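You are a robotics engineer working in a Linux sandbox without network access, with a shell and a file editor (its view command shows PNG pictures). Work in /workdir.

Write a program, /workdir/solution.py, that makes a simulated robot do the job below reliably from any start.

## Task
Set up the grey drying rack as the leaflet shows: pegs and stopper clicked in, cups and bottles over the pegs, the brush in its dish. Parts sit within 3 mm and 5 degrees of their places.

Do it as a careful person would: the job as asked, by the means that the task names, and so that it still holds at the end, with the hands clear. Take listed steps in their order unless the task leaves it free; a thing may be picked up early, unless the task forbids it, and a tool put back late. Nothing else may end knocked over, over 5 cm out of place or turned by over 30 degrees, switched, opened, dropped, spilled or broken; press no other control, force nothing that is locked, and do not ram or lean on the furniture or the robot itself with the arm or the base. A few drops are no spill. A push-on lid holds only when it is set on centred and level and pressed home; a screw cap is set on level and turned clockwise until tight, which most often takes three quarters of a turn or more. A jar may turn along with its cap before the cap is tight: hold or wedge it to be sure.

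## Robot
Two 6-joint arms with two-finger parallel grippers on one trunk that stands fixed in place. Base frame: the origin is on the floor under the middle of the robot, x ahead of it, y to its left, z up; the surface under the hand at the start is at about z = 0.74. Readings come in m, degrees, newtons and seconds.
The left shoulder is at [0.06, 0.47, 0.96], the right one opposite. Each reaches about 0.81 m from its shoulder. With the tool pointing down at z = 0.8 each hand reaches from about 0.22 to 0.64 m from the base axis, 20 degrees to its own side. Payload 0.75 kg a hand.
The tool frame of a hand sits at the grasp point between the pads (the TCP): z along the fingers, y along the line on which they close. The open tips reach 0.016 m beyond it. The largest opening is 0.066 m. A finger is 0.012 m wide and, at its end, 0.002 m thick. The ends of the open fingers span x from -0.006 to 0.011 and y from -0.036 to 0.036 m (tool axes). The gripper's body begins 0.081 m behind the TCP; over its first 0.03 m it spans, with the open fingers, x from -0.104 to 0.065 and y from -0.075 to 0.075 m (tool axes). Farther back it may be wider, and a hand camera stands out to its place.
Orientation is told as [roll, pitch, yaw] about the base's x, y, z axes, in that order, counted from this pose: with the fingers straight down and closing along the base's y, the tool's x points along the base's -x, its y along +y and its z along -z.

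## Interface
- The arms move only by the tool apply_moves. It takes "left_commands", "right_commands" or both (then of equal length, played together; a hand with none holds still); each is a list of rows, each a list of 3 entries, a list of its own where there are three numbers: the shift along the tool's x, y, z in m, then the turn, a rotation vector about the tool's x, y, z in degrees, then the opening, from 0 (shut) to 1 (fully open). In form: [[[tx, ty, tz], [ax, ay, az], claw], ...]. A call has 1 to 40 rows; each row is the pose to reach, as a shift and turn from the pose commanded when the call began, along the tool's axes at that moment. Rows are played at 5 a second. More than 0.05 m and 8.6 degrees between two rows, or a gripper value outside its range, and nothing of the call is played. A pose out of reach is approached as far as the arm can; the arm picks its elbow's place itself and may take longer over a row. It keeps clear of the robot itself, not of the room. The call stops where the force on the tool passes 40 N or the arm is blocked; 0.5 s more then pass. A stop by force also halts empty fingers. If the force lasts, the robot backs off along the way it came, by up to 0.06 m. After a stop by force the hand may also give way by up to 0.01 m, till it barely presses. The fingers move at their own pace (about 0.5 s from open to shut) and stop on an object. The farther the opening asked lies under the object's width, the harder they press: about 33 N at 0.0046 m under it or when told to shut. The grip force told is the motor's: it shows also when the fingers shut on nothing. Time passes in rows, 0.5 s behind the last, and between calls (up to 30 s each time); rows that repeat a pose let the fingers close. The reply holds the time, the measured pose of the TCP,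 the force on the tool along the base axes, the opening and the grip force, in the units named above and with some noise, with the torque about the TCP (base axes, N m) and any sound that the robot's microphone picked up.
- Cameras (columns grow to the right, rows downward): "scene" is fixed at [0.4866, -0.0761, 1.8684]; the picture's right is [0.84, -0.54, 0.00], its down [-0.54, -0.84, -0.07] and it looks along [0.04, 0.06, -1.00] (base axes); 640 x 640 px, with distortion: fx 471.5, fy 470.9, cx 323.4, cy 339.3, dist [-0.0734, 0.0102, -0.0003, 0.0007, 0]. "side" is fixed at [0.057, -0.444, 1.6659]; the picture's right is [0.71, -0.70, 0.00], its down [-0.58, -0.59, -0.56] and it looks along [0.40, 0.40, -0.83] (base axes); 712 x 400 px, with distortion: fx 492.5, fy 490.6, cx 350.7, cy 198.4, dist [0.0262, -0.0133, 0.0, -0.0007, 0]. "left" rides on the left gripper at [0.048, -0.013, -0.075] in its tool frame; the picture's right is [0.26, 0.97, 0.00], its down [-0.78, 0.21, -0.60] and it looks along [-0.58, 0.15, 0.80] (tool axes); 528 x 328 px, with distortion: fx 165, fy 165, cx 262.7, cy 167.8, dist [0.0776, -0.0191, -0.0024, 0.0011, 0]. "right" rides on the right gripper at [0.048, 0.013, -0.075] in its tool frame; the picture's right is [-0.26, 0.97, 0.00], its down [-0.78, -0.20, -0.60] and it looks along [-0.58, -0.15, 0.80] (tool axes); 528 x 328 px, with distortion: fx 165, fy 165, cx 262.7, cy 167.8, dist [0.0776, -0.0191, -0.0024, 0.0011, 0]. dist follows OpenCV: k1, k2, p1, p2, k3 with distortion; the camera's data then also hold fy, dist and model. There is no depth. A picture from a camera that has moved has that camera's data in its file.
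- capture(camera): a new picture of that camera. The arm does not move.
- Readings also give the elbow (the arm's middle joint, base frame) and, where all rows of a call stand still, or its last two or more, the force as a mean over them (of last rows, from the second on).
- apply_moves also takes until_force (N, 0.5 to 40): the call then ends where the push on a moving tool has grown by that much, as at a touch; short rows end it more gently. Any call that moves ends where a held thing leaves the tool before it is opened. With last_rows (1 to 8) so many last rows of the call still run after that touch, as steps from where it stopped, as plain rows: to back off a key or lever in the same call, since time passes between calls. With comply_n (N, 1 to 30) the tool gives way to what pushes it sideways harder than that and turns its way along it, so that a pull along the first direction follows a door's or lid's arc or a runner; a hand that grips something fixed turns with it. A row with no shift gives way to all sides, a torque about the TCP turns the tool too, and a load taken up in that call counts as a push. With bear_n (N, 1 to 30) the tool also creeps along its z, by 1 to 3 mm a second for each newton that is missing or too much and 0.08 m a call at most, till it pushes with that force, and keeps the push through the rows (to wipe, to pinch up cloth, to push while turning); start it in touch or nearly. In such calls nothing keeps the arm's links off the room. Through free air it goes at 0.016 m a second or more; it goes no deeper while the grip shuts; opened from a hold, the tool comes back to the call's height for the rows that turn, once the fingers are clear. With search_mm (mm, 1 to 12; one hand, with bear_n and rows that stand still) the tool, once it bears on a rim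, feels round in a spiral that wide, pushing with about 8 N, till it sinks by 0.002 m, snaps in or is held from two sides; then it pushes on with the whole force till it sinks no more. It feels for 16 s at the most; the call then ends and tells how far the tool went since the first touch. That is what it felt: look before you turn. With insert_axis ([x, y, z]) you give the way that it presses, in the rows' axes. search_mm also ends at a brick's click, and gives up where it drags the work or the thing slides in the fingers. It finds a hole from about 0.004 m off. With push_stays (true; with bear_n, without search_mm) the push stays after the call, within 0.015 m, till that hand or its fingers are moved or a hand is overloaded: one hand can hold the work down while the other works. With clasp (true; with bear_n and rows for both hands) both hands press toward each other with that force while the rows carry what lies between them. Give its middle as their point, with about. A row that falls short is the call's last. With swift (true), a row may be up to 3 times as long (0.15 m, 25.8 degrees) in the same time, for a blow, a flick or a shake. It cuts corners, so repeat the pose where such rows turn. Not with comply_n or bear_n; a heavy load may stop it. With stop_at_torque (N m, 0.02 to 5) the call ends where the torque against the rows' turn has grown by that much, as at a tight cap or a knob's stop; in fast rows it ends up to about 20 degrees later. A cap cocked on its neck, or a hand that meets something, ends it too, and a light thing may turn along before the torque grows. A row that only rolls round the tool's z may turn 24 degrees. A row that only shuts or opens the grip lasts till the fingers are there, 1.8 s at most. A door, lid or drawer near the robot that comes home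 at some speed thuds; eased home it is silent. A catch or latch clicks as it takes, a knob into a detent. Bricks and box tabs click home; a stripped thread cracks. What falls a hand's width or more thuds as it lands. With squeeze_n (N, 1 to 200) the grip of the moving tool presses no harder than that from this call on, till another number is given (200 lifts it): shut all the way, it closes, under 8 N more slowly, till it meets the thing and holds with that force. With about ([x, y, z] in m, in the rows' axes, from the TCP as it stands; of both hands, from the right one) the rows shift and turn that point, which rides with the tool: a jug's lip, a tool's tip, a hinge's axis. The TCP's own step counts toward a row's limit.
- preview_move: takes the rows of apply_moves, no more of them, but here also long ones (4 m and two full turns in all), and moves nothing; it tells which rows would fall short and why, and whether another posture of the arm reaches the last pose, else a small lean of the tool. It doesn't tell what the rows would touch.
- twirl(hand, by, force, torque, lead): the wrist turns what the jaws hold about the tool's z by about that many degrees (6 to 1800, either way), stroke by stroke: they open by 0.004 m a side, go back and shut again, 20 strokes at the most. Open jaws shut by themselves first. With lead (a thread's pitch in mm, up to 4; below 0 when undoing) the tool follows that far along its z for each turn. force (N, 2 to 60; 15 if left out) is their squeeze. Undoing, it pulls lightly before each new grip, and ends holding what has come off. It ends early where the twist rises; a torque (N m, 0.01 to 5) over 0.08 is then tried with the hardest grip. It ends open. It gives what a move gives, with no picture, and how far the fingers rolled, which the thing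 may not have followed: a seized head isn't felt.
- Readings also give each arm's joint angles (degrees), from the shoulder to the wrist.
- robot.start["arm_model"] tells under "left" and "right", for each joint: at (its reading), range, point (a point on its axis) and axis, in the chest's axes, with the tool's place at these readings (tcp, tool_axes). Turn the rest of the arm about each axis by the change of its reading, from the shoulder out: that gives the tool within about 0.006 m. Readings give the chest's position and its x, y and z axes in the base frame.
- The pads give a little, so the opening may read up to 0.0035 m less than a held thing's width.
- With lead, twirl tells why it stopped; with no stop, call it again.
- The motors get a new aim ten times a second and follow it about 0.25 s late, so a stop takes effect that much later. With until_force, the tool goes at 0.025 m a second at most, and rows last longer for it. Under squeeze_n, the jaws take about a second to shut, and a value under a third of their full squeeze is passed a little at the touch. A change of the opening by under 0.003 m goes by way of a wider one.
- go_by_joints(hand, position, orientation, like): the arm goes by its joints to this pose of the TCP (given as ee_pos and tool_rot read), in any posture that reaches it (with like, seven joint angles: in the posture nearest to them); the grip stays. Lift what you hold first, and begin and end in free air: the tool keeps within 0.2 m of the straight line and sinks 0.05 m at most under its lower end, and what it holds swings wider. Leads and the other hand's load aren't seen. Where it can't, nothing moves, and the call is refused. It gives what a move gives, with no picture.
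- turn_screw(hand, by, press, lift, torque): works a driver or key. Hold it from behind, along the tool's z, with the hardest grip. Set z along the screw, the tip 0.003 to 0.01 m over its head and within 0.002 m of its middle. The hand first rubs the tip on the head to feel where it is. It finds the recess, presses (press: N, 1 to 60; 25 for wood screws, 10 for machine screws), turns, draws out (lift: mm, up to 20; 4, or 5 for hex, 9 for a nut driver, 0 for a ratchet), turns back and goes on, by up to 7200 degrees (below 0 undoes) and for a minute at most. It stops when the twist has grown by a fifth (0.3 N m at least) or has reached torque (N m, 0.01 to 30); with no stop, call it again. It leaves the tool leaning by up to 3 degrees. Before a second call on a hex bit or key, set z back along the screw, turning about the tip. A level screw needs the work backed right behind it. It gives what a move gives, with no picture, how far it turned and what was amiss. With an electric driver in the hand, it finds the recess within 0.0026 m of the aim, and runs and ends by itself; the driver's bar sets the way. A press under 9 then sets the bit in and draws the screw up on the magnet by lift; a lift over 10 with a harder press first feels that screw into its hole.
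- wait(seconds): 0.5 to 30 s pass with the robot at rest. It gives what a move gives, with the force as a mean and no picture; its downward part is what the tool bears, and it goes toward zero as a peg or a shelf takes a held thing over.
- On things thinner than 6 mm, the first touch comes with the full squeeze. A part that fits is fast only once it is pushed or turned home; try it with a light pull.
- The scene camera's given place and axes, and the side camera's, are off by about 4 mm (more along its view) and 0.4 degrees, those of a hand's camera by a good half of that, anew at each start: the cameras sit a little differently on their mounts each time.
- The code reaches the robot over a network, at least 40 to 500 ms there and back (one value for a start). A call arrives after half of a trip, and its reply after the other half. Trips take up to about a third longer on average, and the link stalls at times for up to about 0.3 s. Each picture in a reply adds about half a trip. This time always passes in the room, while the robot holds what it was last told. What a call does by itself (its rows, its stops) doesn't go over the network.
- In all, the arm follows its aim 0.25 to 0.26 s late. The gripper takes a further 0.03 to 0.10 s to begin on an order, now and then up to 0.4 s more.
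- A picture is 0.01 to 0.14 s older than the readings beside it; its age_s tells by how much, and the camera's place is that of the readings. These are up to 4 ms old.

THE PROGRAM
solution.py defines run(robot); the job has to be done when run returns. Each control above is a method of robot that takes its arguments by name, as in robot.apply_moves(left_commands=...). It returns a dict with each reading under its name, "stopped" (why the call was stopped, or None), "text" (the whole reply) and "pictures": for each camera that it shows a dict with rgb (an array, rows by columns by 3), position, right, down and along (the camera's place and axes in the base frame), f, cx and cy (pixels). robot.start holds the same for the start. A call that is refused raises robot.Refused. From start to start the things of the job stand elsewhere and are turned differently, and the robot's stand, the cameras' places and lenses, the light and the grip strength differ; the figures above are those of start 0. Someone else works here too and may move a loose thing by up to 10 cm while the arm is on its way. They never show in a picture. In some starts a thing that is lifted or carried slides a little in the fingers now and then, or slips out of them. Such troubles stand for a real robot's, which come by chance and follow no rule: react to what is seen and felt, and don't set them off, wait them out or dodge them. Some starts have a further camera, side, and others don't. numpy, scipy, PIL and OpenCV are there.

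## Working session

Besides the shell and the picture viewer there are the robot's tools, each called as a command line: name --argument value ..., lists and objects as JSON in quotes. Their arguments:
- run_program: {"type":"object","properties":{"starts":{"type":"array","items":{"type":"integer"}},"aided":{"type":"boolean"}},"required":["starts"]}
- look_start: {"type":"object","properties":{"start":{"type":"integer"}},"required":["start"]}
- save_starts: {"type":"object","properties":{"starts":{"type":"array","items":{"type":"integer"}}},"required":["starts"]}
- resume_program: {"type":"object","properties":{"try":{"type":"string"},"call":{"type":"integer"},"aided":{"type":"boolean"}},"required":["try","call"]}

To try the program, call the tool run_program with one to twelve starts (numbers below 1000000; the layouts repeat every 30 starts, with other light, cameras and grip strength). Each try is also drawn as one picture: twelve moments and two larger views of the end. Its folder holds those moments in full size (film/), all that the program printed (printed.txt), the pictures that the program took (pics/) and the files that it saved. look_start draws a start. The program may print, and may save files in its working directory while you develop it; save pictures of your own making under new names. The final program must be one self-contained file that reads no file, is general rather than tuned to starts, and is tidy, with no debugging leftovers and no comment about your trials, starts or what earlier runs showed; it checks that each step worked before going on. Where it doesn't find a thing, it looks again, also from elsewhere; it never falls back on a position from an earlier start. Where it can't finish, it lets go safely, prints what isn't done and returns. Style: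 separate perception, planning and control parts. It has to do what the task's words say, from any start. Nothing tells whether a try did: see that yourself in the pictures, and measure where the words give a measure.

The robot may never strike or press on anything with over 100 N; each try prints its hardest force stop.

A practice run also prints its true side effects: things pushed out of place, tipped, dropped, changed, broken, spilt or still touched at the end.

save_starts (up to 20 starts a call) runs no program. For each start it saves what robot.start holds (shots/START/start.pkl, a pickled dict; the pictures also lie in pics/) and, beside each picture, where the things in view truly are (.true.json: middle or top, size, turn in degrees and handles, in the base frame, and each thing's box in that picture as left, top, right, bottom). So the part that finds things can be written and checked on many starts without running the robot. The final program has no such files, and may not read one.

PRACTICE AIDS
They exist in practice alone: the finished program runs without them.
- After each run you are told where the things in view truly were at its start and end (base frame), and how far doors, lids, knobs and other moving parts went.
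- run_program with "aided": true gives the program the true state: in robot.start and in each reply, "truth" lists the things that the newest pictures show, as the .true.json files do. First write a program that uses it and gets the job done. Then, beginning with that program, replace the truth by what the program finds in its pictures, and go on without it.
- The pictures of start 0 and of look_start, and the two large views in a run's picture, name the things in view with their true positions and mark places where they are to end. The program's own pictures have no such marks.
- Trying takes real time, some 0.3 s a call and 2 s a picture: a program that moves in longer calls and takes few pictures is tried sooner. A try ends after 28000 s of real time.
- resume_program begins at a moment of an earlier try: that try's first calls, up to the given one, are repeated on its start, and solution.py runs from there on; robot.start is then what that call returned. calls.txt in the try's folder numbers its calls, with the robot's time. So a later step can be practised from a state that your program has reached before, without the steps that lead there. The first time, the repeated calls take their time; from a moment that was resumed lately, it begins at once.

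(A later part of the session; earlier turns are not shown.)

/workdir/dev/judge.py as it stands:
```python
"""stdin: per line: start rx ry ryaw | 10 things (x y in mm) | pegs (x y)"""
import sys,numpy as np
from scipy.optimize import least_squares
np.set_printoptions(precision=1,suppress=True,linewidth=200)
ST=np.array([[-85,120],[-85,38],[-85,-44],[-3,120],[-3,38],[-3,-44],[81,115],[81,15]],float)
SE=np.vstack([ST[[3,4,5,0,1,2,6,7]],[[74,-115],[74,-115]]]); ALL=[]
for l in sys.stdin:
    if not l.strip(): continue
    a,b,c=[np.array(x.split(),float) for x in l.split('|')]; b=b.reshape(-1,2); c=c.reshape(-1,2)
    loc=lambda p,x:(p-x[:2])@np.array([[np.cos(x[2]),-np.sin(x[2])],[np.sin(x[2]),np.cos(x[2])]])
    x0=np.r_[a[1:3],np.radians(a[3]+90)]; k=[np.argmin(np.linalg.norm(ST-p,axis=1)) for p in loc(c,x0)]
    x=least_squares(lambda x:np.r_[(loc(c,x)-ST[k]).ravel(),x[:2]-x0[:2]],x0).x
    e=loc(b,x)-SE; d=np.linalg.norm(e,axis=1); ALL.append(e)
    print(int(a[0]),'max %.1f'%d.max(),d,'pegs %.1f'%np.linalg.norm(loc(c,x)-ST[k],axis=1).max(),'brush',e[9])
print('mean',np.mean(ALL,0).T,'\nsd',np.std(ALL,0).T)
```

View /workdir/runs/018_start105/film.png

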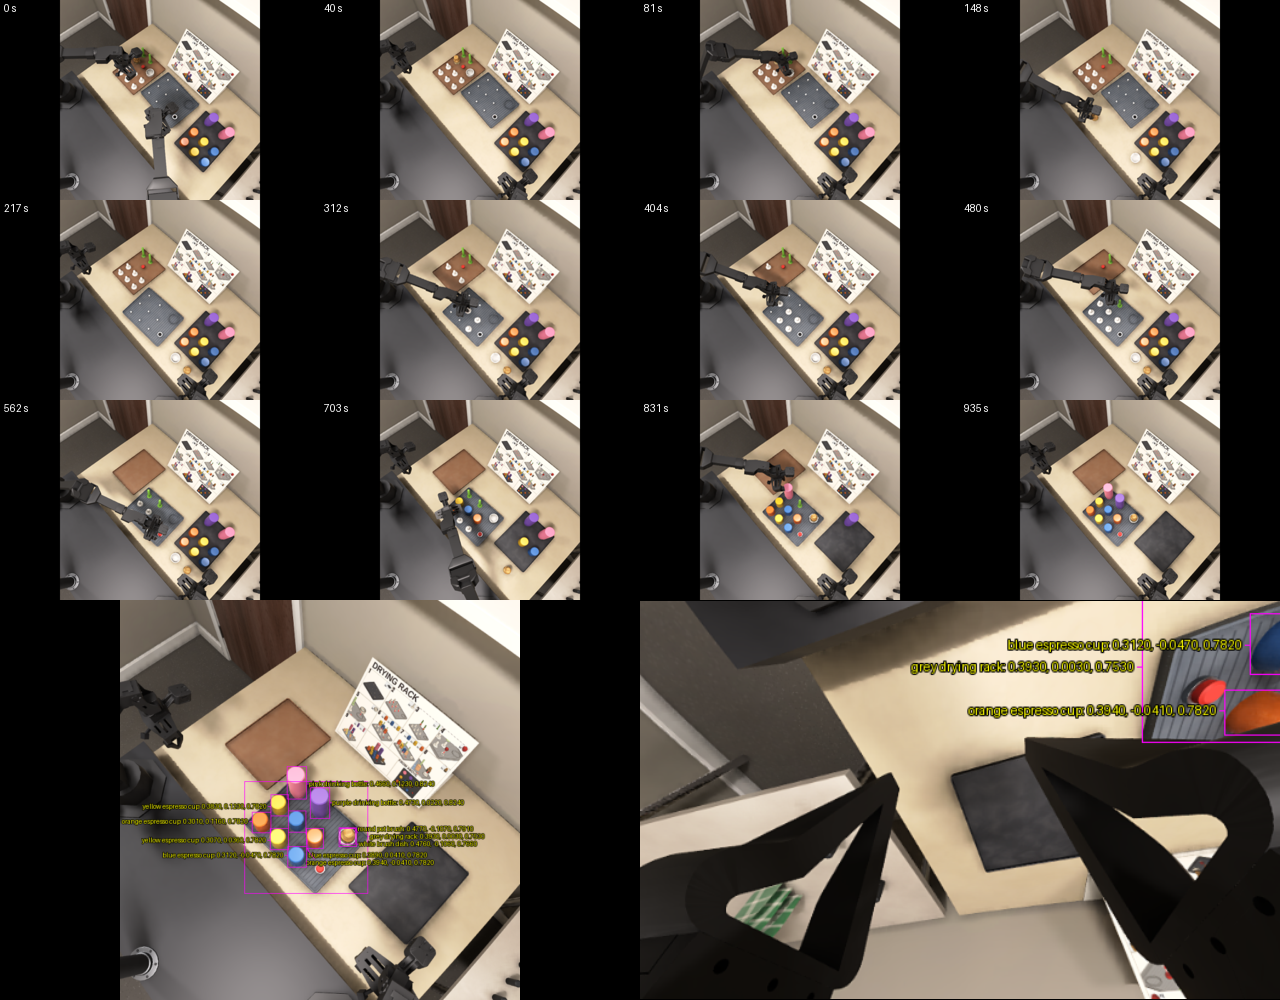

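run_program --starts '[112,113,114,115,116,117,118,119,120,121,122,123]' --aided false

```text
start 112: the program ran to its end; ended at 964 s after 632 calls; force stops 0; side effects: none; picture: runs/020_start112/film.png
truly, at the start (base frame, m): grey drying rack middle [0.557, 0.014, 0.753], turned -95.0 degrees; yellow espresso cup middle [0.431, -0.355, 0.772], turned -93.0 degrees; blue espresso cup middle [0.426, -0.438, 0.772], turned -93.0 degrees; orange espresso cup middle [0.436, -0.273, 0.772], turned -93.0 degrees; orange espresso cup middle [0.521, -0.277, 0.772], turned -93.0 degrees; yellow espresso cup middle [0.517, -0.36, 0.772], turned -93.0 degrees; blue espresso cup middle [0.512, -0.443, 0.772], turned -93.0 degrees; pink drinking bottle middle [0.635, -0.427, 0.814], turned -93.0 degrees; purple drinking bottle middle [0.642, -0.307, 0.814], turned -93.0 degrees; white brush dish middle [0.588, 0.28, 0.756], turned -91.0 degrees; round pot brush middle [0.585, 0.425, 0.777], turned -91.0 degrees; short white peg middle [0.435, 0.435, 0.766], turned -91.0 degrees; short white peg middle [0.434, 0.357, 0.766], turned -91.0 degrees; short white peg middle [0.433, 0.279, 0.766], turned -91.0 degrees; short white peg middle [0.507, 0.434, 0.766], turned -91.0 degrees; short white peg middle [0.506, 0.356, 0.766], turned -91.0 degrees
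truly, at the end (base frame, m): grey drying rack middle [0.392, 0.001, 0.753], turned -86.0 degrees; yellow espresso cup middle [0.382, 0.119, 0.782], turned -79.0 degrees; blue espresso cup middle [0.388, 0.038, 0.782], turned -41.0 degrees; orange espresso cup middle [0.392, -0.045, 0.782], turned -69.0 degrees; orange espresso cup middle [0.299, 0.114, 0.782], turned -78.0 degrees; yellow espresso cup middle [0.305, 0.032, 0.782], turned -72.0 degrees; blue espresso cup middle [0.311, -0.051, 0.782], turned -37.0 degrees; pink drinking bottle middle [0.466, 0.121, 0.824], turned -57.0 degrees; purple drinking bottle middle [0.471, 0.021, 0.824], turned -58.0 degrees; white brush dish middle [0.475, -0.108, 0.766], turned -158.0 degrees; round pot brush middle [0.475, -0.109, 0.791], turned -172.0 degrees; short white peg middle [0.387, 0.039, 0.777], turned -150.0 degrees; short white peg middle [0.311, -0.049, 0.777], turned -140.0 degrees; short white peg middle [0.392, -0.043, 0.777], turned -121.0 degrees; short white peg middle [0.299, 0.114, 0.776], turned -141.0 degrees; short white peg middle [0.381, 0.12, 0.776], turned -123.0 degrees

start 113: the program ran to its end; ended at 1133 s after 596 calls; force stops 0; side effects: none; picture: runs/020_start113/film.png
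truly, at the start (base frame, m): grey drying rack middle [0.513, 0.02, 0.753], turned -93.0 degrees; yellow espresso cup middle [0.428, -0.329, 0.772], turned -84.0 degrees; blue espresso cup middle [0.436, -0.411, 0.772], turned -84.0 degrees; orange espresso cup middle [0.419, -0.246, 0.772], turned -84.0 degrees; orange espresso cup middle [0.505, -0.238, 0.772], turned -84.0 degrees; yellow espresso cup middle [0.513, -0.32, 0.772], turned -84.0 degrees; blue espresso cup middle [0.521, -0.403, 0.772], turned -84.0 degrees; pink drinking bottle middle [0.64, -0.368, 0.814], turned -84.0 degrees; purple drinking bottle middle [0.629, -0.249, 0.814], turned -84.0 degrees; white brush dish middle [0.61, 0.307, 0.756], turned -89.0 degrees; round pot brush middle [0.603, 0.451, 0.777], turned -89.0 degrees; short white peg middle [0.453, 0.457, 0.766], turned -89.0 degrees; short white peg middle [0.454, 0.379, 0.766], turned -89.0 degrees; short white peg middle [0.455, 0.301, 0.766], turned -89.0 degrees; short white peg middle [0.525, 0.458, 0.766], turned -89.0 degrees; short white peg middle [0.526, 0.38, 0.766], turned -89.0 degrees
truly, at the end (base frame, m): grey drying rack middle [0.388, 0.001, 0.753], turned -85.0 degrees; yellow espresso cup middle [0.377, 0.12, 0.782], turned -86.0 degrees; blue espresso cup middle [0.382, 0.038, 0.782], turned -36.0 degrees; orange espresso cup middle [0.39, -0.043, 0.782], turned -67.0 degrees; orange espresso cup middle [0.295, 0.114, 0.782], turned -78.0 degrees; yellow espresso cup middle [0.3, 0.032, 0.782], turned -68.0 degrees; blue espresso cup middle [0.306, -0.05, 0.782], turned -33.0 degrees; pink drinking bottle middle [0.46, 0.121, 0.824], turned -23.0 degrees; purple drinking bottle middle [0.468, 0.021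, 0.824], turned -56.0 degrees; white brush dish middle [0.471, -0.108, 0.766], turned -158.0 degrees; round pot brush middle [0.471, -0.108, 0.791], turned -174.0 degrees; short white peg middle [0.389, -0.043, 0.776], turned -137.0 degrees; short white peg middle [0.308, -0.05, 0.776], turned -143.0 degrees; short white peg middle [0.383, 0.039, 0.776], turned -120.0 degrees; short white peg middle [0.376, 0.12, 0.776], turned -122.0 degrees; short white peg middle [0.294, 0.114, 0.776], turned -124.0 degrees

start 114: the program ran to its end; ended at 1108 s after 583 calls; force stops 0; side effects: none; picture: runs/020_start114/film.png
truly, at the start (base frame, m): grey drying rack middle [0.522, 0.021, 0.753], turned -92.0 degrees; yellow espresso cup middle [0.428, -0.343, 0.772], turned -95.0 degrees; blue espresso cup middle [0.42, -0.426, 0.772], turned -95.0 degrees; orange espresso cup middle [0.435, -0.26, 0.772], turned -95.0 degrees; orange espresso cup middle [0.521, -0.268, 0.772], turned -95.0 degrees; yellow espresso cup middle [0.513, -0.351, 0.772], turned -95.0 degrees; blue espresso cup middle [0.506, -0.433, 0.772], turned -95.0 degrees; pink drinking bottle middle [0.63, -0.421, 0.814], turned -95.0 degrees; purple drinking bottle middle [0.64, -0.302, 0.814], turned -95.0 degrees; white brush dish middle [0.59, 0.257, 0.756], turned -90.0 degrees; round pot brush middle [0.585, 0.402, 0.777], turned -90.0 degrees; short white peg middle [0.435, 0.41, 0.766], turned -90.0 degrees; short white peg middle [0.435, 0.332, 0.766], turned -90.0 degrees; short white peg middle [0.435, 0.254, 0.766], turned -90.0 degrees; short white peg middle [0.507, 0.41, 0.766], turned -90.0 degrees; short white peg middle [0.507, 0.332, 0.766], turned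 -90.0 degrees
truly, at the end (base frame, m): grey drying rack middle [0.389, -0.002, 0.753], turned -86.0 degrees; yellow espresso cup middle [0.38, 0.117, 0.782], turned -82.0 degrees; blue espresso cup middle [0.385, 0.035, 0.782], turned -44.0 degrees; orange espresso cup middle [0.389, -0.048, 0.782], turned -72.0 degrees; orange espresso cup middle [0.296, 0.112, 0.782], turned -62.0 degrees; yellow espresso cup middle [0.301, 0.031, 0.782], turned -76.0 degrees; blue espresso cup middle [0.307, -0.053, 0.782], turned -40.0 degrees; pink drinking bottle middle [0.464, 0.117, 0.824], turned -14.0 degrees; purple drinking bottle middle [0.469, 0.017, 0.824], turned -58.0 degrees; white brush dish middle [0.471, -0.113, 0.766], turned -155.0 degrees; round pot brush middle [0.471, -0.113, 0.791], turned -172.0 degrees; short white peg middle [0.39, -0.046, 0.776], turned -140.0 degrees; short white peg middle [0.308, -0.051, 0.776], turned -135.0 degrees; short white peg middle [0.384, 0.035, 0.776], turned -113.0 degrees; short white peg middle [0.303, 0.03, 0.776], turned -145.0 degrees; short white peg middle [0.379, 0.117, 0.776], turned -122.0 degrees

start 115: the program ran to its end; ended at 958 s after 569 calls; force stops 0; side effects: none; picture: runs/020_start115/film.png
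truly, at the start (base frame, m): grey drying rack middle [0.568, 0.017, 0.753], turned -88.0 degrees; yellow espresso cup middle [0.433, -0.315, 0.772], turned -88.0 degrees; blue espresso cup middle [0.436, -0.398, 0.772], turned -88.0 degrees; orange espresso cup middle [0.431, -0.232, 0.772], turned -88.0 degrees; orange espresso cup middle [0.517, -0.23, 0.772], turned -88.0 degrees; yellow espresso cup middle [0.519, -0.313, 0.772], turned -88.0 degrees; blue espresso cup middle [0.521, -0.396, 0.772], turned -88.0 degrees; pink drinking bottle middle [0.643, -0.369, 0.814], turned -88.0 degrees; purple drinking bottle middle [0.64, -0.249, 0.814], turned -88.0 degrees; white brush dish middle [0.59, 0.296, 0.756], turned -96.0 degrees; round pot brush middle [0.599, 0.44, 0.777], turned -96.0 degrees; short white peg middle [0.451, 0.463, 0.766], turned -96.0 degrees; short white peg middle [0.443, 0.386, 0.766], turned -96.0 degrees; short white peg middle [0.435, 0.308, 0.766], turned -96.0 degrees; short white peg middle [0.522, 0.456, 0.766], turned -96.0 degrees; short white peg middle [0.515, 0.379, 0.766], turned -96.0 degrees
truly, at the end (base frame, m): grey drying rack middle [0.39, 0.005, 0.753], turned -86.0 degrees; yellow espresso cup middle [0.38, 0.126, 0.782], turned -79.0 degrees; blue espresso cup middle [0.385, 0.044, 0.782], turned -42.0 degrees; orange espresso cup middle [0.391, -0.038, 0.782], turned -68.0 degrees; orange espresso cup middle [0.297, 0.119, 0.782], turned -78.0 degrees; yellow espresso cup middle [0.303, 0.037, 0.782], turned -73.0 degrees; blue espresso cup middle [0.308, -0.046, 0.782], turned -39.0 degrees; pink drinking bottle middle [0.464, 0.126, 0.824], turned -28.0 degrees; purple drinking bottle middle [0.471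, 0.026, 0.824], turned -58.0 degrees; white brush dish middle [0.474, -0.103, 0.766], turned -164.0 degrees; round pot brush middle [0.473, -0.104, 0.791], turned -178.0 degrees; short white peg middle [0.385, 0.043, 0.776], turned -146.0 degrees; short white peg middle [0.309, -0.044, 0.777], turned -149.0 degrees; short white peg middle [0.391, -0.039, 0.776], turned -130.0 degrees; short white peg middle [0.297, 0.119, 0.776], turned -151.0 degrees; short white peg middle [0.379, 0.125, 0.776], turned -132.0 degrees

start 116: the program ran to its end; ended at 894 s after 557 calls; force stops 0; side effects: none; picture: runs/020_start116/film.png
truly, at the start (base frame, m): grey drying rack middle [0.525, 0.024, 0.753], turned -90.0 degrees; yellow espresso cup middle [0.419, -0.33, 0.772], turned -94.0 degrees; blue espresso cup middle [0.414, -0.413, 0.772], turned -94.0 degrees; orange espresso cup middle [0.424, -0.248, 0.772], turned -94.0 degrees; orange espresso cup middle [0.51, -0.253, 0.772], turned -94.0 degrees; yellow espresso cup middle [0.505, -0.336, 0.772], turned -94.0 degrees; blue espresso cup middle [0.5, -0.419, 0.772], turned -94.0 degrees; pink drinking bottle middle [0.623, -0.403, 0.814], turned -94.0 degrees; purple drinking bottle middle [0.63, -0.284, 0.814], turned -94.0 degrees; white brush dish middle [0.634, 0.298, 0.756], turned -88.0 degrees; round pot brush middle [0.623, 0.443, 0.777], turned -88.0 degrees; short white peg middle [0.473, 0.445, 0.766], turned -88.0 degrees; short white peg middle [0.476, 0.367, 0.766], turned -88.0 degrees; short white peg middle [0.479, 0.289, 0.766], turned -88.0 degrees; short white peg middle [0.545, 0.448, 0.766], turned -88.0 degrees; short white peg middle [0.548, 0.37, 0.766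], turned -88.0 degrees
truly, at the end (base frame, m): grey drying rack middle [0.399, 0.008, 0.753], turned -85.0 degrees; yellow espresso cup middle [0.387, 0.128, 0.782], turned -84.0 degrees; blue espresso cup middle [0.394, 0.045, 0.782], turned -46.0 degrees; orange espresso cup middle [0.4, -0.036, 0.782], turned -73.0 degrees; orange espresso cup middle [0.304, 0.12, 0.782], turned -82.0 degrees; yellow espresso cup middle [0.311, 0.038, 0.782], turned -77.0 degrees; blue espresso cup middle [0.318, -0.043, 0.782], turned -41.0 degrees; pink drinking bottle middle [0.472, 0.129, 0.824], turned -15.0 degrees; purple drinking bottle middle [0.478, 0.03, 0.824], turned -62.0 degrees; white brush dish middle [0.483, -0.1, 0.766], turned -156.0 degrees; round pot brush middle [0.483, -0.1, 0.791], turned -172.0 degrees; short white peg middle [0.4, -0.036, 0.777], turned -140.0 degrees; short white peg middle [0.319, -0.043, 0.776], turned -137.0 degrees; short white peg middle [0.394, 0.045, 0.776], turned -117.0 degrees; short white peg middle [0.312, 0.039, 0.777], turned -129.0 degrees; short white peg middle [0.387, 0.127, 0.776], turned -123.0 degrees

start 117: the program ran to its end; ended at 1046 s after 574 calls; force stops 0; side effects: none; picture: runs/020_start117/film.png
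truly, at the start (base frame, m): grey drying rack middle [0.563, 0.016, 0.753], turned -92.0 degrees; yellow espresso cup middle [0.424, -0.341, 0.772], turned -87.0 degrees; blue espresso cup middle [0.428, -0.423, 0.772], turned -87.0 degrees; orange espresso cup middle [0.419, -0.258, 0.772], turned -87.0 degrees; orange espresso cup middle [0.505, -0.253, 0.772], turned -87.0 degrees; yellow espresso cup middle [0.51, -0.336, 0.772], turned -87.0 degrees; blue espresso cup middle [0.514, -0.419, 0.772], turned -87.0 degrees; pink drinking bottle middle [0.635, -0.39, 0.814], turned -87.0 degrees; purple drinking bottle middle [0.628, -0.27, 0.814], turned -87.0 degrees; white brush dish middle [0.59, 0.257, 0.756], turned -90.0 degrees; round pot brush middle [0.585, 0.402, 0.777], turned -90.0 degrees; short white peg middle [0.435, 0.41, 0.766], turned -90.0 degrees; short white peg middle [0.435, 0.332, 0.766], turned -90.0 degrees; short white peg middle [0.435, 0.254, 0.766], turned -90.0 degrees; short white peg middle [0.507, 0.41, 0.766], turned -90.0 degrees; short white peg middle [0.507, 0.332, 0.766], turned -90.0 degrees
truly, at the end (base frame, m): grey drying rack middle [0.393, 0.005, 0.753], turned -85.0 degrees; yellow espresso cup middle [0.381, 0.125, 0.782], turned -90.0 degrees; blue espresso cup middle [0.388, 0.043, 0.782], turned -37.0 degrees; orange espresso cup middle [0.394, -0.039, 0.782], turned -66.0 degrees; orange espresso cup middle [0.3, 0.117, 0.782], turned -75.0 degrees; yellow espresso cup middle [0.306, 0.035, 0.782], turned -70.0 degrees; blue espresso cup middle [0.312, -0.047, 0.782], turned -34.0 degrees; pink drinking bottle middle [0.465, 0.126, 0.824], turned -24.0 degrees; purple drinking bottle middle [0.473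, 0.027, 0.824], turned -57.0 degrees; white brush dish middle [0.477, -0.103, 0.766], turned -154.0 degrees; round pot brush middle [0.478, -0.103, 0.791], turned -166.0 degrees; short white peg middle [0.394, -0.039, 0.777], turned -143.0 degrees; short white peg middle [0.312, -0.046, 0.776], turned -135.0 degrees; short white peg middle [0.387, 0.043, 0.777], turned -111.0 degrees; short white peg middle [0.381, 0.124, 0.776], turned -130.0 degrees; short white peg middle [0.306, 0.036, 0.776], turned -141.0 degrees

start 118: the program ran to its end; ended at 972 s after 578 calls; force stops 0; side effects: none; picture: runs/020_start118/film.png
truly, at the start (base frame, m): grey drying rack middle [0.578, 0.005, 0.753], turned -90.0 degrees; yellow espresso cup middle [0.43, -0.307, 0.772], turned -91.0 degrees; blue espresso cup middle [0.429, -0.39, 0.772], turned -91.0 degrees; orange espresso cup middle [0.431, -0.224, 0.772], turned -91.0 degrees; orange espresso cup middle [0.517, -0.225, 0.772], turned -91.0 degrees; yellow espresso cup middle [0.516, -0.308, 0.772], turned -91.0 degrees; blue espresso cup middle [0.515, -0.391, 0.772], turned -91.0 degrees; pink drinking bottle middle [0.637, -0.37, 0.814], turned -91.0 degrees; purple drinking bottle middle [0.639, -0.25, 0.814], turned -91.0 degrees; white brush dish middle [0.59, 0.257, 0.756], turned -90.0 degrees; round pot brush middle [0.585, 0.402, 0.777], turned -90.0 degrees; short white peg middle [0.435, 0.41, 0.766], turned -90.0 degrees; short white peg middle [0.435, 0.332, 0.766], turned -90.0 degrees; short white peg middle [0.435, 0.254, 0.766], turned -90.0 degrees; short white peg middle [0.507, 0.41, 0.766], turned -90.0 degrees; short white peg middle [0.507, 0.332, 0.766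], turned -90.0 degrees
truly, at the end (base frame, m): grey drying rack middle [0.389, 0.0, 0.753], turned -87.0 degrees; yellow espresso cup middle [0.38, 0.12, 0.782], turned -83.0 degrees; blue espresso cup middle [0.386, 0.039, 0.782], turned -45.0 degrees; orange espresso cup middle [0.39, -0.044, 0.782], turned -72.0 degrees; orange espresso cup middle [0.299, 0.116, 0.782], turned -66.0 degrees; yellow espresso cup middle [0.303, 0.033, 0.782], turned -76.0 degrees; blue espresso cup middle [0.307, -0.048, 0.782], turned -41.0 degrees; pink drinking bottle middle [0.465, 0.12, 0.824], turned -29.0 degrees; purple drinking bottle middle [0.47, 0.019, 0.824], turned -61.0 degrees; white brush dish middle [0.471, -0.11, 0.766], turned -153.0 degrees; round pot brush middle [0.47, -0.111, 0.791], turned -168.0 degrees; short white peg middle [0.389, -0.043, 0.777], turned -138.0 degrees; short white peg middle [0.308, -0.048, 0.777], turned -135.0 degrees; short white peg middle [0.385, 0.039, 0.777], turned -113.0 degrees; short white peg middle [0.303, 0.034, 0.776], turned -144.0 degrees; short white peg middle [0.381, 0.12, 0.777], turned -120.0 degrees

start 119: the program ran to its end; ended at 1135 s after 642 calls; force stops 0; side effects: none; picture: runs/020_start119/film.png
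truly, at the start (base frame, m): grey drying rack middle [0.529, 0.01, 0.753], turned -85.0 degrees; yellow espresso cup middle [0.44, -0.325, 0.772], turned -92.0 degrees; blue espresso cup middle [0.437, -0.408, 0.772], turned -92.0 degrees; orange espresso cup middle [0.443, -0.242, 0.772], turned -92.0 degrees; orange espresso cup middle [0.529, -0.245, 0.772], turned -92.0 degrees; yellow espresso cup middle [0.526, -0.328, 0.772], turned -92.0 degrees; blue espresso cup middle [0.523, -0.411, 0.772], turned -92.0 degrees; pink drinking bottle middle [0.646, -0.392, 0.814], turned -92.0 degrees; purple drinking bottle middle [0.65, -0.272, 0.814], turned -92.0 degrees; white brush dish middle [0.583, 0.274, 0.756], turned -93.0 degrees; round pot brush middle [0.584, 0.419, 0.777], turned -93.0 degrees; short white peg middle [0.435, 0.433, 0.766], turned -93.0 degrees; short white peg middle [0.431, 0.356, 0.766], turned -93.0 degrees; short white peg middle [0.428, 0.278, 0.766], turned -93.0 degrees; short white peg middle [0.507, 0.43, 0.766], turned -93.0 degrees; short white peg middle [0.503, 0.352, 0.766], turned -93.0 degrees
truly, at the end (base frame, m): grey drying rack middle [0.389, 0.002, 0.753], turned -85.0 degrees; yellow espresso cup middle [0.377, 0.122, 0.782], turned -81.0 degrees; blue espresso cup middle [0.383, 0.04, 0.782], turned -43.0 degrees; orange espresso cup middle [0.391, -0.042, 0.782], turned -70.0 degrees; orange espresso cup middle [0.295, 0.115, 0.782], turned -79.0 degrees; yellow espresso cup middle [0.301, 0.033, 0.782], turned -74.0 degrees; blue espresso cup middle [0.308, -0.049, 0.782], turned -39.0 degrees; pink drinking bottle middle [0.461, 0.122, 0.824], turned -28.0 degrees; purple drinking bottle middle [0.469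, 0.023, 0.824], turned -60.0 degrees; white brush dish middle [0.473, -0.106, 0.766], turned -157.0 degrees; round pot brush middle [0.474, -0.108, 0.791], turned -173.0 degrees; short white peg middle [0.384, 0.04, 0.776], turned -141.0 degrees; short white peg middle [0.309, -0.048, 0.777], turned -146.0 degrees; short white peg middle [0.391, -0.042, 0.776], turned -124.0 degrees; short white peg middle [0.296, 0.115, 0.776], turned -138.0 degrees; short white peg middle [0.378, 0.121, 0.776], turned -131.0 degrees

start 120: the program ran to its end; ended at 1100 s after 606 calls; force stops 0; side effects: none; picture: runs/020_start120/film.png
truly, at the start (base frame, m): grey drying rack middle [0.534, 0.021, 0.753], turned -90.0 degrees; yellow espresso cup middle [0.463, -0.351, 0.772], turned -88.0 degrees; blue espresso cup middle [0.467, -0.434, 0.772], turned -88.0 degrees; orange espresso cup middle [0.46, -0.268, 0.772], turned -88.0 degrees; orange espresso cup middle [0.546, -0.265, 0.772], turned -88.0 degrees; yellow espresso cup middle [0.549, -0.348, 0.772], turned -88.0 degrees; blue espresso cup middle [0.553, -0.431, 0.772], turned -88.0 degrees; pink drinking bottle middle [0.674, -0.403, 0.814], turned -88.0 degrees; purple drinking bottle middle [0.669, -0.283, 0.814], turned -88.0 degrees; white brush dish middle [0.588, 0.264, 0.756], turned -92.0 degrees; round pot brush middle [0.588, 0.409, 0.777], turned -92.0 degrees; short white peg middle [0.438, 0.422, 0.766], turned -92.0 degrees; short white peg middle [0.436, 0.344, 0.766], turned -92.0 degrees; short white peg middle [0.433, 0.266, 0.766], turned -92.0 degrees; short white peg middle [0.51, 0.42, 0.766], turned -92.0 degrees; short white peg middle [0.508, 0.342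, 0.766], turned -92.0 degrees
truly, at the end (base frame, m): grey drying rack middle [0.374, 0.002, 0.753], turned -85.0 degrees; yellow espresso cup middle [0.363, 0.121, 0.782], turned -66.0 degrees; blue espresso cup middle [0.369, 0.04, 0.782], turned -35.0 degrees; orange espresso cup middle [0.376, -0.042, 0.782], turned -63.0 degrees; orange espresso cup middle [0.281, 0.114, 0.782], turned -72.0 degrees; yellow espresso cup middle [0.287, 0.032, 0.782], turned -5.0 degrees; blue espresso cup middle [0.294, -0.049, 0.782], turned -32.0 degrees; pink drinking bottle middle [0.446, 0.123, 0.824], turned -20.0 degrees; purple drinking bottle middle [0.454, 0.023, 0.824], turned -53.0 degrees; white brush dish middle [0.459, -0.107, 0.766], turned -158.0 degrees; round pot brush middle [0.458, -0.107, 0.791], turned 179.0 degrees; short white peg middle [0.369, 0.04, 0.776], turned -139.0 degrees; short white peg middle [0.294, -0.049, 0.776], turned -141.0 degrees; short white peg middle [0.376, -0.042, 0.776], turned -118.0 degrees; short white peg middle [0.281, 0.115, 0.776], turned -144.0 degrees; short white peg middle [0.363, 0.122, 0.776], turned -125.0 degrees
Trying again, because the right arm has stopped (stopped in row 10 (right hand): the held thing left the tool; the commanded pose is now the measured one).
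Trying again, because the right arm has stopped (stopped in row 7 (right hand): the held thing left the tool; the commanded pose is now the measured one).

start 121: the program ran to its end; ended at 946 s after 617 calls; force stops 0; side effects: none; picture: runs/020_start121/film.png
truly, at the start (base frame, m): grey drying rack middle [0.555, 0.017, 0.753], turned -94.0 degrees; yellow espresso cup middle [0.46, -0.353, 0.772], turned -91.0 degrees; blue espresso cup middle [0.458, -0.436, 0.772], turned -91.0 degrees; orange espresso cup middle [0.462, -0.27, 0.772], turned -91.0 degrees; orange espresso cup middle [0.548, -0.272, 0.772], turned -91.0 degrees; yellow espresso cup middle [0.546, -0.355, 0.772], turned -91.0 degrees; blue espresso cup middle [0.544, -0.438, 0.772], turned -91.0 degrees; pink drinking bottle middle [0.667, -0.417, 0.814], turned -91.0 degrees; purple drinking bottle middle [0.669, -0.297, 0.814], turned -91.0 degrees; white brush dish middle [0.64, 0.301, 0.756], turned -88.0 degrees; round pot brush middle [0.63, 0.446, 0.777], turned -88.0 degrees; short white peg middle [0.48, 0.449, 0.766], turned -88.0 degrees; short white peg middle [0.482, 0.371, 0.766], turned -88.0 degrees; short white peg middle [0.485, 0.293, 0.766], turned -88.0 degrees; short white peg middle [0.552, 0.452, 0.766], turned -88.0 degrees; short white peg middle [0.554, 0.374, 0.766], turned -88.0 degrees
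truly, at the end (base frame, m): grey drying rack middle [0.387, 0.007, 0.753], turned -86.0 degrees; yellow espresso cup middle [0.378, 0.126, 0.782], turned -90.0 degrees; blue espresso cup middle [0.383, 0.045, 0.782], turned -38.0 degrees; orange espresso cup middle [0.388, -0.037, 0.782], turned -64.0 degrees; orange espresso cup middle [0.295, 0.121, 0.782], turned -75.0 degrees; yellow espresso cup middle [0.3, 0.04, 0.782], turned -70.0 degrees; blue espresso cup middle [0.306, -0.042, 0.782], turned -35.0 degrees; pink drinking bottle middle [0.461, 0.127, 0.824], turned -55.0 degrees; purple drinking bottle middle [0.468, 0.028, 0.824], turned -57.0 degrees; white brush dish middle [0.47, -0.102, 0.766], turned -159.0 degrees; round pot brush middle [0.471, -0.103, 0.791], turned -170.0 degrees; short white peg middle [0.388, -0.037, 0.776], turned -140.0 degrees; short white peg middle [0.306, -0.043, 0.776], turned -139.0 degrees; short white peg middle [0.382, 0.045, 0.776], turned -118.0 degrees; short white peg middle [0.301, 0.039, 0.776], turned -143.0 degrees; short white peg middle [0.377, 0.126, 0.776], turned -120.0 degrees

start 122: the program ran to its end; ended at 927 s after 580 calls; force stops 0; side effects: none; picture: runs/020_start122/film.png
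truly, at the start (base frame, m): grey drying rack middle [0.531, 0.006, 0.753], turned -91.0 degrees; yellow espresso cup middle [0.42, -0.316, 0.772], turned -87.0 degrees; blue espresso cup middle [0.425, -0.399, 0.772], turned -87.0 degrees; orange espresso cup middle [0.415, -0.234, 0.772], turned -87.0 degrees; orange espresso cup middle [0.501, -0.229, 0.772], turned -87.0 degrees; yellow espresso cup middle [0.506, -0.311, 0.772], turned -87.0 degrees; blue espresso cup middle [0.51, -0.394, 0.772], turned -87.0 degrees; pink drinking bottle middle [0.631, -0.364, 0.814], turned -87.0 degrees; purple drinking bottle middle [0.624, -0.244, 0.814], turned -87.0 degrees; white brush dish middle [0.594, 0.256, 0.756], turned -86.0 degrees; round pot brush middle [0.578, 0.401, 0.777], turned -86.0 degrees; short white peg middle [0.428, 0.397, 0.766], turned -86.0 degrees; short white peg middle [0.433, 0.32, 0.766], turned -86.0 degrees; short white peg middle [0.439, 0.242, 0.766], turned -86.0 degrees; short white peg middle [0.499, 0.403, 0.766], turned -86.0 degrees; short white peg middle [0.505, 0.325, 0.766], turned -86.0 degrees
truly, at the end (base frame, m): grey drying rack middle [0.381, 0.001, 0.753], turned -86.0 degrees; yellow espresso cup middle [0.371, 0.121, 0.782], turned -78.0 degrees; blue espresso cup middle [0.377, 0.038, 0.782], turned -40.0 degrees; orange espresso cup middle [0.383, -0.044, 0.782], turned -68.0 degrees; orange espresso cup middle [0.289, 0.114, 0.782], turned -77.0 degrees; yellow espresso cup middle [0.295, 0.033, 0.782], turned -71.0 degrees; blue espresso cup middle [0.3, -0.049, 0.782], turned -38.0 degrees; pink drinking bottle middle [0.455, 0.122, 0.824], turned -56.0 degrees; purple drinking bottle middle [0.461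, 0.02, 0.824], turned -58.0 degrees; white brush dish middle [0.464, -0.108, 0.766], turned -153.0 degrees; round pot brush middle [0.465, -0.109, 0.791], turned -167.0 degrees; short white peg middle [0.382, -0.043, 0.777], turned -131.0 degrees; short white peg middle [0.301, -0.049, 0.776], turned -126.0 degrees; short white peg middle [0.376, 0.039, 0.777], turned -107.0 degrees; short white peg middle [0.295, 0.033, 0.776], turned -140.0 degrees; short white peg middle [0.371, 0.121, 0.777], turned -119.0 degrees

start 123: the program ran to its end; ended at 934 s after 563 calls; force stops 0; side effects: none; picture: runs/020_start123/film.png
truly, at the start (base frame, m): grey drying rack middle [0.533, 0.004, 0.753], turned -88.0 degrees; yellow espresso cup middle [0.421, -0.313, 0.772], turned -92.0 degrees; blue espresso cup middle [0.418, -0.395, 0.772], turned -92.0 degrees; orange espresso cup middle [0.424, -0.23, 0.772], turned -92.0 degrees; orange espresso cup middle [0.51, -0.233, 0.772], turned -92.0 degrees; yellow espresso cup middle [0.507, -0.316, 0.772], turned -92.0 degrees; blue espresso cup middle [0.503, -0.399, 0.772], turned -92.0 degrees; pink drinking bottle middle [0.626, -0.381, 0.814], turned -92.0 degrees; purple drinking bottle middle [0.631, -0.261, 0.814], turned -92.0 degrees; white brush dish middle [0.612, 0.301, 0.756], turned -93.0 degrees; round pot brush middle [0.614, 0.446, 0.777], turned -93.0 degrees; short white peg middle [0.465, 0.461, 0.766], turned -93.0 degrees; short white peg middle [0.461, 0.384, 0.766], turned -93.0 degrees; short white peg middle [0.457, 0.306, 0.766], turned -93.0 degrees; short white peg middle [0.537, 0.458, 0.766], turned -93.0 degrees; short white peg middle [0.533, 0.38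, 0.766], turned -93.0 degrees
truly, at the end (base frame, m): grey drying rack middle [0.386, 0.003, 0.753], turned -87.0 degrees; yellow espresso cup middle [0.378, 0.122, 0.782], turned -84.0 degrees; blue espresso cup middle [0.382, 0.04, 0.782], turned -47.0 degrees; orange espresso cup middle [0.386, -0.042, 0.782], turned -73.0 degrees; orange espresso cup middle [0.293, 0.117, 0.782], turned -67.0 degrees; yellow espresso cup middle [0.299, 0.035, 0.782], turned -77.0 degrees; blue espresso cup middle [0.304, -0.047, 0.782], turned -42.0 degrees; pink drinking bottle middle [0.46, 0.122, 0.824], turned -30.0 degrees; purple drinking bottle middle [0.466, 0.021, 0.824], turned -62.0 degrees; white brush dish middle [0.468, -0.107, 0.766], turned -161.0 degrees; round pot brush middle [0.467, -0.107, 0.791], turned -175.0 degrees; short white peg middle [0.382, 0.04, 0.776], turned -144.0 degrees; short white peg middle [0.305, -0.046, 0.777], turned -141.0 degrees; short white peg middle [0.387, -0.041, 0.776], turned -127.0 degrees; short white peg middle [0.295, 0.117, 0.776], turned -147.0 degrees; short white peg middle [0.377, 0.122, 0.776], turned -129.0 degrees
```

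```bash
cd /workdir; cp solution.py tmp/solution_020.py; python dev/judge.py <<'E'
112 392 1 -86|382 119 388 38 392 -45 299 114 305 32 311 -51 466 121 471 21 475 -108 475 -109|387 39 311 -49 392 -43 299 114 381 120
113 388 1 -85|377 120 382 38 390 -43 295 114 300 32 306 -50 460 121 468 21 471 -108 471 -108|389 -43 308 -50 383 39 376 120 294 114
114 389 -2 -86|380 117 385 35 389 -48 296 112 301 31 307 -53 464 117 469 17 471 -113 471 -113|390 -46 308 -51 384 35 303 30 379 117
115 390 5 -86|380 126 385 44 391 -38 297 119 303 37 308 -46 464 126 471 26 474 -103 473 -104|385 43 309 -44 391 -39 297 119 379 125
116 399 8 -85|387 128 394 45 400 -36 304 120 311 38 318 -43 472 129 478 30 483 -100 483 -100|400 -36 319 -43 394 45 312 39 387 127
117 393 5 -85|381 125 388 43 394 -39 300 117 306 35 312 -47 465 126 473 27 477 -103 478 -103|394 -39 312 -46 387 43 381 124 306 36
118 389 0 -87|380 120 386 39 390 -44 299 116 303 33 307 -48 465 120 470 19 471 -110 470 -111|389 -43 308 -48 385 39 303 34 381 120
119 389 2 -85|377 122 383 40 391 -42 295 115 301 33 308 -49 461 122 469 23 473 -106 474 -108|384 40 309 -48 391 -42 296 115 378 121
120 374 2 -85|363 121 369 40 376 -42 281 114 287 32 294 -49 446 123 454 23 459 -107 458 -107|369 40 294 -49 376 -42 281 115 363 122
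121 387 7 -86|378 126 383 45 388 -37 295 121 300 40 306 -42 461 127 468 28 470 -102 471 -103|388 -37 306 -43 382 45 301 39 377 126
122 381 1 -86|371 121 377 38 383 -44 289 114 295 33 300 -49 455 122 461 20 464 -108 465 -109|382 -43 301 -49 376 39 295 33 371 121
123 386 3 -87|378 122 382 40 386 -42 293 117 299 35 304 -47 460 122 466 21 468 -107 467 -107|382 40 305 -46 387 -41 295 117 377 122
E
for s in $(seq 112 123); do echo "== $s"; cat runs/020_start$s/printed.txt; done; ls runs/020_start120; head -5 runs/020_start120/calls.txt; grep -c . runs/020_start120/calls.txt
```

```text
112 max 1.9 [1.8 1.5 1.8 0.5 0.7 1.9 1.1 1.2 0.8 0.8] pegs 0.6 brush [ 0.6 -0.5]
113 max 1.6 [1.2 0.9 0.8 0.9 0.8 1.5 1.2 1.6 0.9 0.9] pegs 0.6 brush [-0.8 -0.4]
114 max 1.8 [1.1 0.9 1.8 1.2 1.7 1.6 1.2 1.2 0.8 0.8] pegs 0.6 brush [-0.1 -0.8]
115 max 1.9 [1.5 1.  0.8 0.2 0.2 1.7 0.9 0.8 1.9 0.5] pegs 0.6 brush [0.5 0.1]
116 max 1.4 [0.8 0.6 0.4 1.4 1.2 0.5 0.8 1.4 0.9 0.9] pegs 0.6 brush [0.4 0.9]
117 max 1.9 [0.7 0.8 0.2 1.2 1.1 1.3 0.1 0.7 1.1 1.9] pegs 0.5 brush [1.8 0.6]
118 max 1.2 [0.7 1.2 0.9 0.3 1.1 0.4 0.4 0.8 1.2 0.6] pegs 0.7 brush [ 0.2 -0.6]
119 max 1.7 [0.9 1.1 0.6 1.  1.4 0.9 1.3 0.7 0.9 1.7] pegs 0.6 brush [ 1.2 -1.2]
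120 max 1.3 [0.7 0.2 0.4 1.  1.3 0.6 0.7 0.8 1.1 0.4] pegs 0.6 brush [ 0.  -0.4]
121 max 1.6 [1.3 0.8 0.3 0.1 1.  0.7 0.1 0.8 1.1 1.6] pegs 0.6 brush [ 1.6 -0.2]
122 max 2.0 [0.6 1.1 1.4 0.9 0.4 0.4 0.5 2.  0.4 1.2] pegs 0.7 brush [ 1.  -0.7]
123 max 2.0 [1.2 0.5 0.9 2.  1.  1.  1.  1.8 0.7 1. ] pegs 0.5 brush [-0.7  0.7]
mean [[ 0.5  0.3  0.2 -0.3 -0.5 -0.5  0.1 -0.4  0.5  0.5]
 [-0.  -0.1 -0.4 -0.3 -0.3 -0.6 -0.3 -0.5  0.4 -0.2]] 
sd [[0.7 0.7 0.6 0.9 0.6 0.5 0.7 0.6 0.6 0.8]
 [0.7 0.6 0.7 0.4 0.7 0.7 0.5 0.8 0.6 0.6]]
== 112
== 113
== 114
== 115
== 116
== 117
== 118
== 119
== 120
Trying again, because the right arm has stopped (stopped in row 10 (right hand): the held thing left the tool; the commanded pose is now the measured one).
Trying again, because the right arm has stopped (stopped in row 7 (right hand): the held thing left the tool; the commanded pose is now the measured one).
== 121
== 122
== 123
calls.txt
film
film.png
pics
printed.txt
solution.py
1 1.9 s go_by_joints
2 4.1 s go_by_joints
3 4.4 s capture
4 5.0 s capture
5 8.7 s apply_moves
606
```

View /workdir/runs/020_start120/film.png

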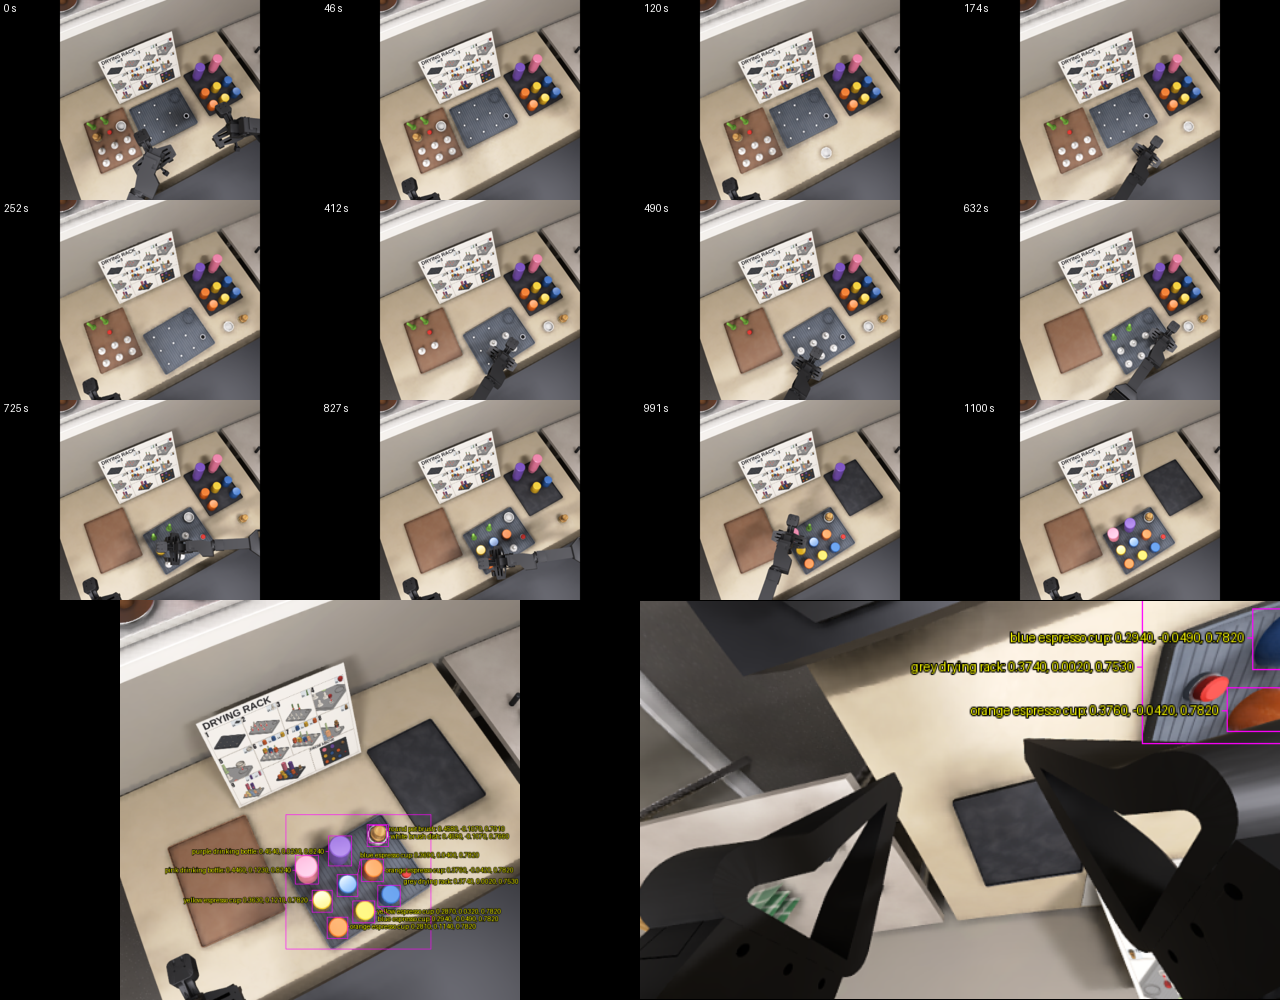

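```bash
cd /workdir; ls runs/020_start120/pics | wc -l; ls runs/020_start120/pics | tr '\n' ' ' | cut -c1-1500; echo; tail -3 runs/020_start120/calls.txt; cat dev/lib0.py; grep -n "heard" runs/018_start100/log.txt | cut -c1-160 | head -12
```

```text
340
000_left.json 000_left.png 000_right.json 000_right.png 000_scene.json 000_scene.png 000_side.json 000_side.png 003_scene.json 003_scene.png 004_scene.json 004_scene.png 006_left.json 006_left.png 009_left.json 009_left.png 011_left.json 011_left.png 014_left.json 014_left.png 016_left.json 016_left.png 019_left.json 019_left.png 021_left.json 021_left.png 024_left.json 024_left.png 026_left.json 026_left.png 029_scene.json 029_scene.png 031_right.json 031_right.png 034_right.json 034_right.png 036_right.json 036_right.png 039_right.json 039_right.png 041_right.json 041_right.png 044_right.json 044_right.png 046_right.json 046_right.png 049_right.json 049_right.png 051_right.json 051_right.png 054_scene.json 054_scene.png 055_scene.json 055_scene.png 058_left.json 058_left.png 061_left.json 061_left.png 069_left.json 069_left.png 073_scene.json 073_scene.png 077_right.json 077_right.png 081_right.json 081_right.png 087_right.json 087_right.png 092_scene.json 092_scene.png 093_scene.json 093_scene.png 097_left.json 097_left.png 099_left.json 099_left.png 101_left.json 101_left.png 107_left.json 107_left.png 113_scene.json 113_scene.png 117_right.json 117_right.png 119_right.json 119_right.png 125_right.json 125_right.png 130_scene.json 130_scene.png 131_scene.json 131_scene.png 135_left.json 135_left.png 153_scene.json 153_scene.png 154_scene.json 154_scene.png 156_left.json 156_left.png 158_left.json 158_left.png 164_left.json 164_left.png 166_left.json 166_left.png 180_scene

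604 1094.5 s apply_moves
605 1094.8 s capture
606 1099.9 s apply_moves
import numpy as np, cv2, pickle, json, glob
from scipy.spatial.transform import Rotation
from scipy.optimize import least_squares
np.set_printoptions(precision=2,suppress=True,linewidth=200)
EDGE_NOISE=1.0
for f in sorted(glob.glob('/workdir/src/*.py')): exec(compile(open(f).read(),f,'exec'))
def start(s): return pickle.load(open(f'/workdir/shots/{s}/start.pkl','rb'))
def truth(s):
    th={}
    for f in glob.glob(f'/workdir/shots/{s}/pics/*.true.json'):
        for t in json.load(open(f))['things']: th[(t['name'],tuple(t['centre']))]=t
    return list(th.values())
def draw(view,groups,sc=3,box=None,gamma=0.7,dots=None):
    im=(255*np.clip(view.rgb/255,0,1)**gamma).astype(np.uint8)[...,::-1]
    im=cv2.resize(im,None,fx=sc,fy=sc,interpolation=cv2.INTER_CUBIC)
    cs,_=cv2.findContours(cv2.resize(view.blind,None,fx=sc,fy=sc,interpolation=cv2.INTER_NEAREST),cv2.RETR_LIST,cv2.CHAIN_APPROX_SIMPLE); cv2.drawContours(im,cs,-1,(255,0,255),1)
    for m in groups:
        if not len(m): continue
        o,t=m.measure(view,2)
        for p,oo,tt in zip(m.pixels,o,t):
            cv2.circle(im,tuple(np.rint((p+0.5)*sc-0.5).astype(int)),1,(0,255,0) if abs(oo)<0.7 and tt>0.15 else (0,0,255),-1)
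    if box is not None: im=im[max(0,int(box[1]*sc)):int(box[3]*sc),max(0,int(box[0]*sc)):int(box[2]*sc)]
    return im
def tile(ims,cols):
    H=max(i.shape[0] for i in ims);W=max(i.shape[1] for i in ims)
    ims=[cv2.copyMakeBorder(i,0,H-i.shape[0],0,W-i.shape[1],cv2.BORDER_CONSTANT) for i in ims]
    while len(ims)%cols: ims.append(np.zeros_like(ims[0]))
    return np.vstack([np.hstack(ims[i:i+cols]) for i in range(0,len(ims),cols)])
def load(path):
    d=json.load(open(path+'.json')); d['rgb']=cv2.imread(path+'.png')[...,::-1]; return d
class _U(pickle.Unpickler):
    def persistent_load(s,i): return None if i[0]=='spy' else globals()[i[1]]
def restore(run,n): return _U(open('/workdir/runs/%s/ck/%d.pkl'%(run,n),'rb')).load()
def note(*a): print(*a)
def mm(v): return (np.asarray(v)*1000).round(1)
def pstr(step): return '%s %s'%(mm(step[:3]),np.degrees(step[3:]).round(1))
def shot(*a): pass
def pic_of(run,call):
    """picture file taken by capture call number `call`"""
    caps=[int(l.split()[0]) for l in open(f'/workdir/runs/{run}/calls.txt') if 'capture' in l]
    fs=sorted({f[:-5] for f in glob.glob(f'/workdir/runs/{run}/pics/*.json') if not f.split('/')[-1].startswith('000') and 'true' not in f},key=lambda f:int(f.split('/')[-1].split('_')[0]))
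    return fs[caps.index(call)]
def view_at(job,run,call,gap=0.066):
    f=pic_of(run,call); p=load(f)
    if f.endswith('scene'): return View(p,gains=job.rig.gains['scene'])
    arm=job.rig.left if f.endswith('left') else job.rig.right
    job.rig.picture=lambda c:p; arm.gap=gap; arm.q=arm.chain.rest.copy()
    return job.rig.hand_view(arm)
77: 141  254.2    reply apply_moves None ['heard: snap']
93: 163  289.1    reply apply_moves None ['heard: snap']
109: 187  323.3    reply apply_moves None ['heard: snap']
125: 211  359.8    reply apply_moves None ['heard: snap']
140: 232  390.7    reply apply_moves None ['heard: snap']
155: 255  422.8    reply apply_moves None ['heard: snap']
173: 283  468.0    reply apply_moves None ['heard: snap']
189: 309  507.6    reply apply_moves None ['heard: snap']
204: 333  545.5    reply apply_moves None ['heard: snap']
```

```bash
cd /workdir; cat > dev/pegs.py <<'E'
"""For each try of a run: the right hand's picture that shows most of the pegs and the stopper, just after the dish is set."""
import sys,glob,cv2,numpy as np
ims=[]
for d in sorted(glob.glob('/workdir/runs/%s_start*'%sys.argv[1]),key=lambda d:int(d.split('start')[1])):
    fs=sorted(glob.glob(d+'/pics/*_right.png'),key=lambda f:int(f.split('/')[-1].split('_')[0]))
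    best=None
    for f in fs:
        if int(f.split('/')[-1].split('_')[0])<300: continue
        im=cv2.imread(f); h,s,v=np.moveaxis(cv2.cvtColor(im,cv2.COLOR_BGR2HSV).astype(int),-1,0)
        green=((h>36)&(h<55)&(s>110)&(v>50)).sum(); red=(((h<4)|(h>176))&(s>160)&(v>70)).sum(); yel=((h>21)&(h<31)&(s>170)&(v>110)).sum()
        sc=min(green,900)*min(red,500)*(yel<1500)*(red<2500)
        if best is None or sc>best[0]: best=(sc,f,im)
    im=best[2][::-1,::-1].copy(); cv2.putText(im,d.split('start')[1]+' '+best[1].split('/')[-1][:3],(5,18),0,0.6,(0,255,255),2); ims.append(im)
while len(ims)%3: ims.append(np.zeros_like(ims[0]))
cv2.imwrite('/workdir/tmp/m.png',np.vstack([np.hstack(ims[i:i+3]) for i in range(0,len(ims),3)]))
E
python dev/pegs.py 020
```

```text
(no output)
```

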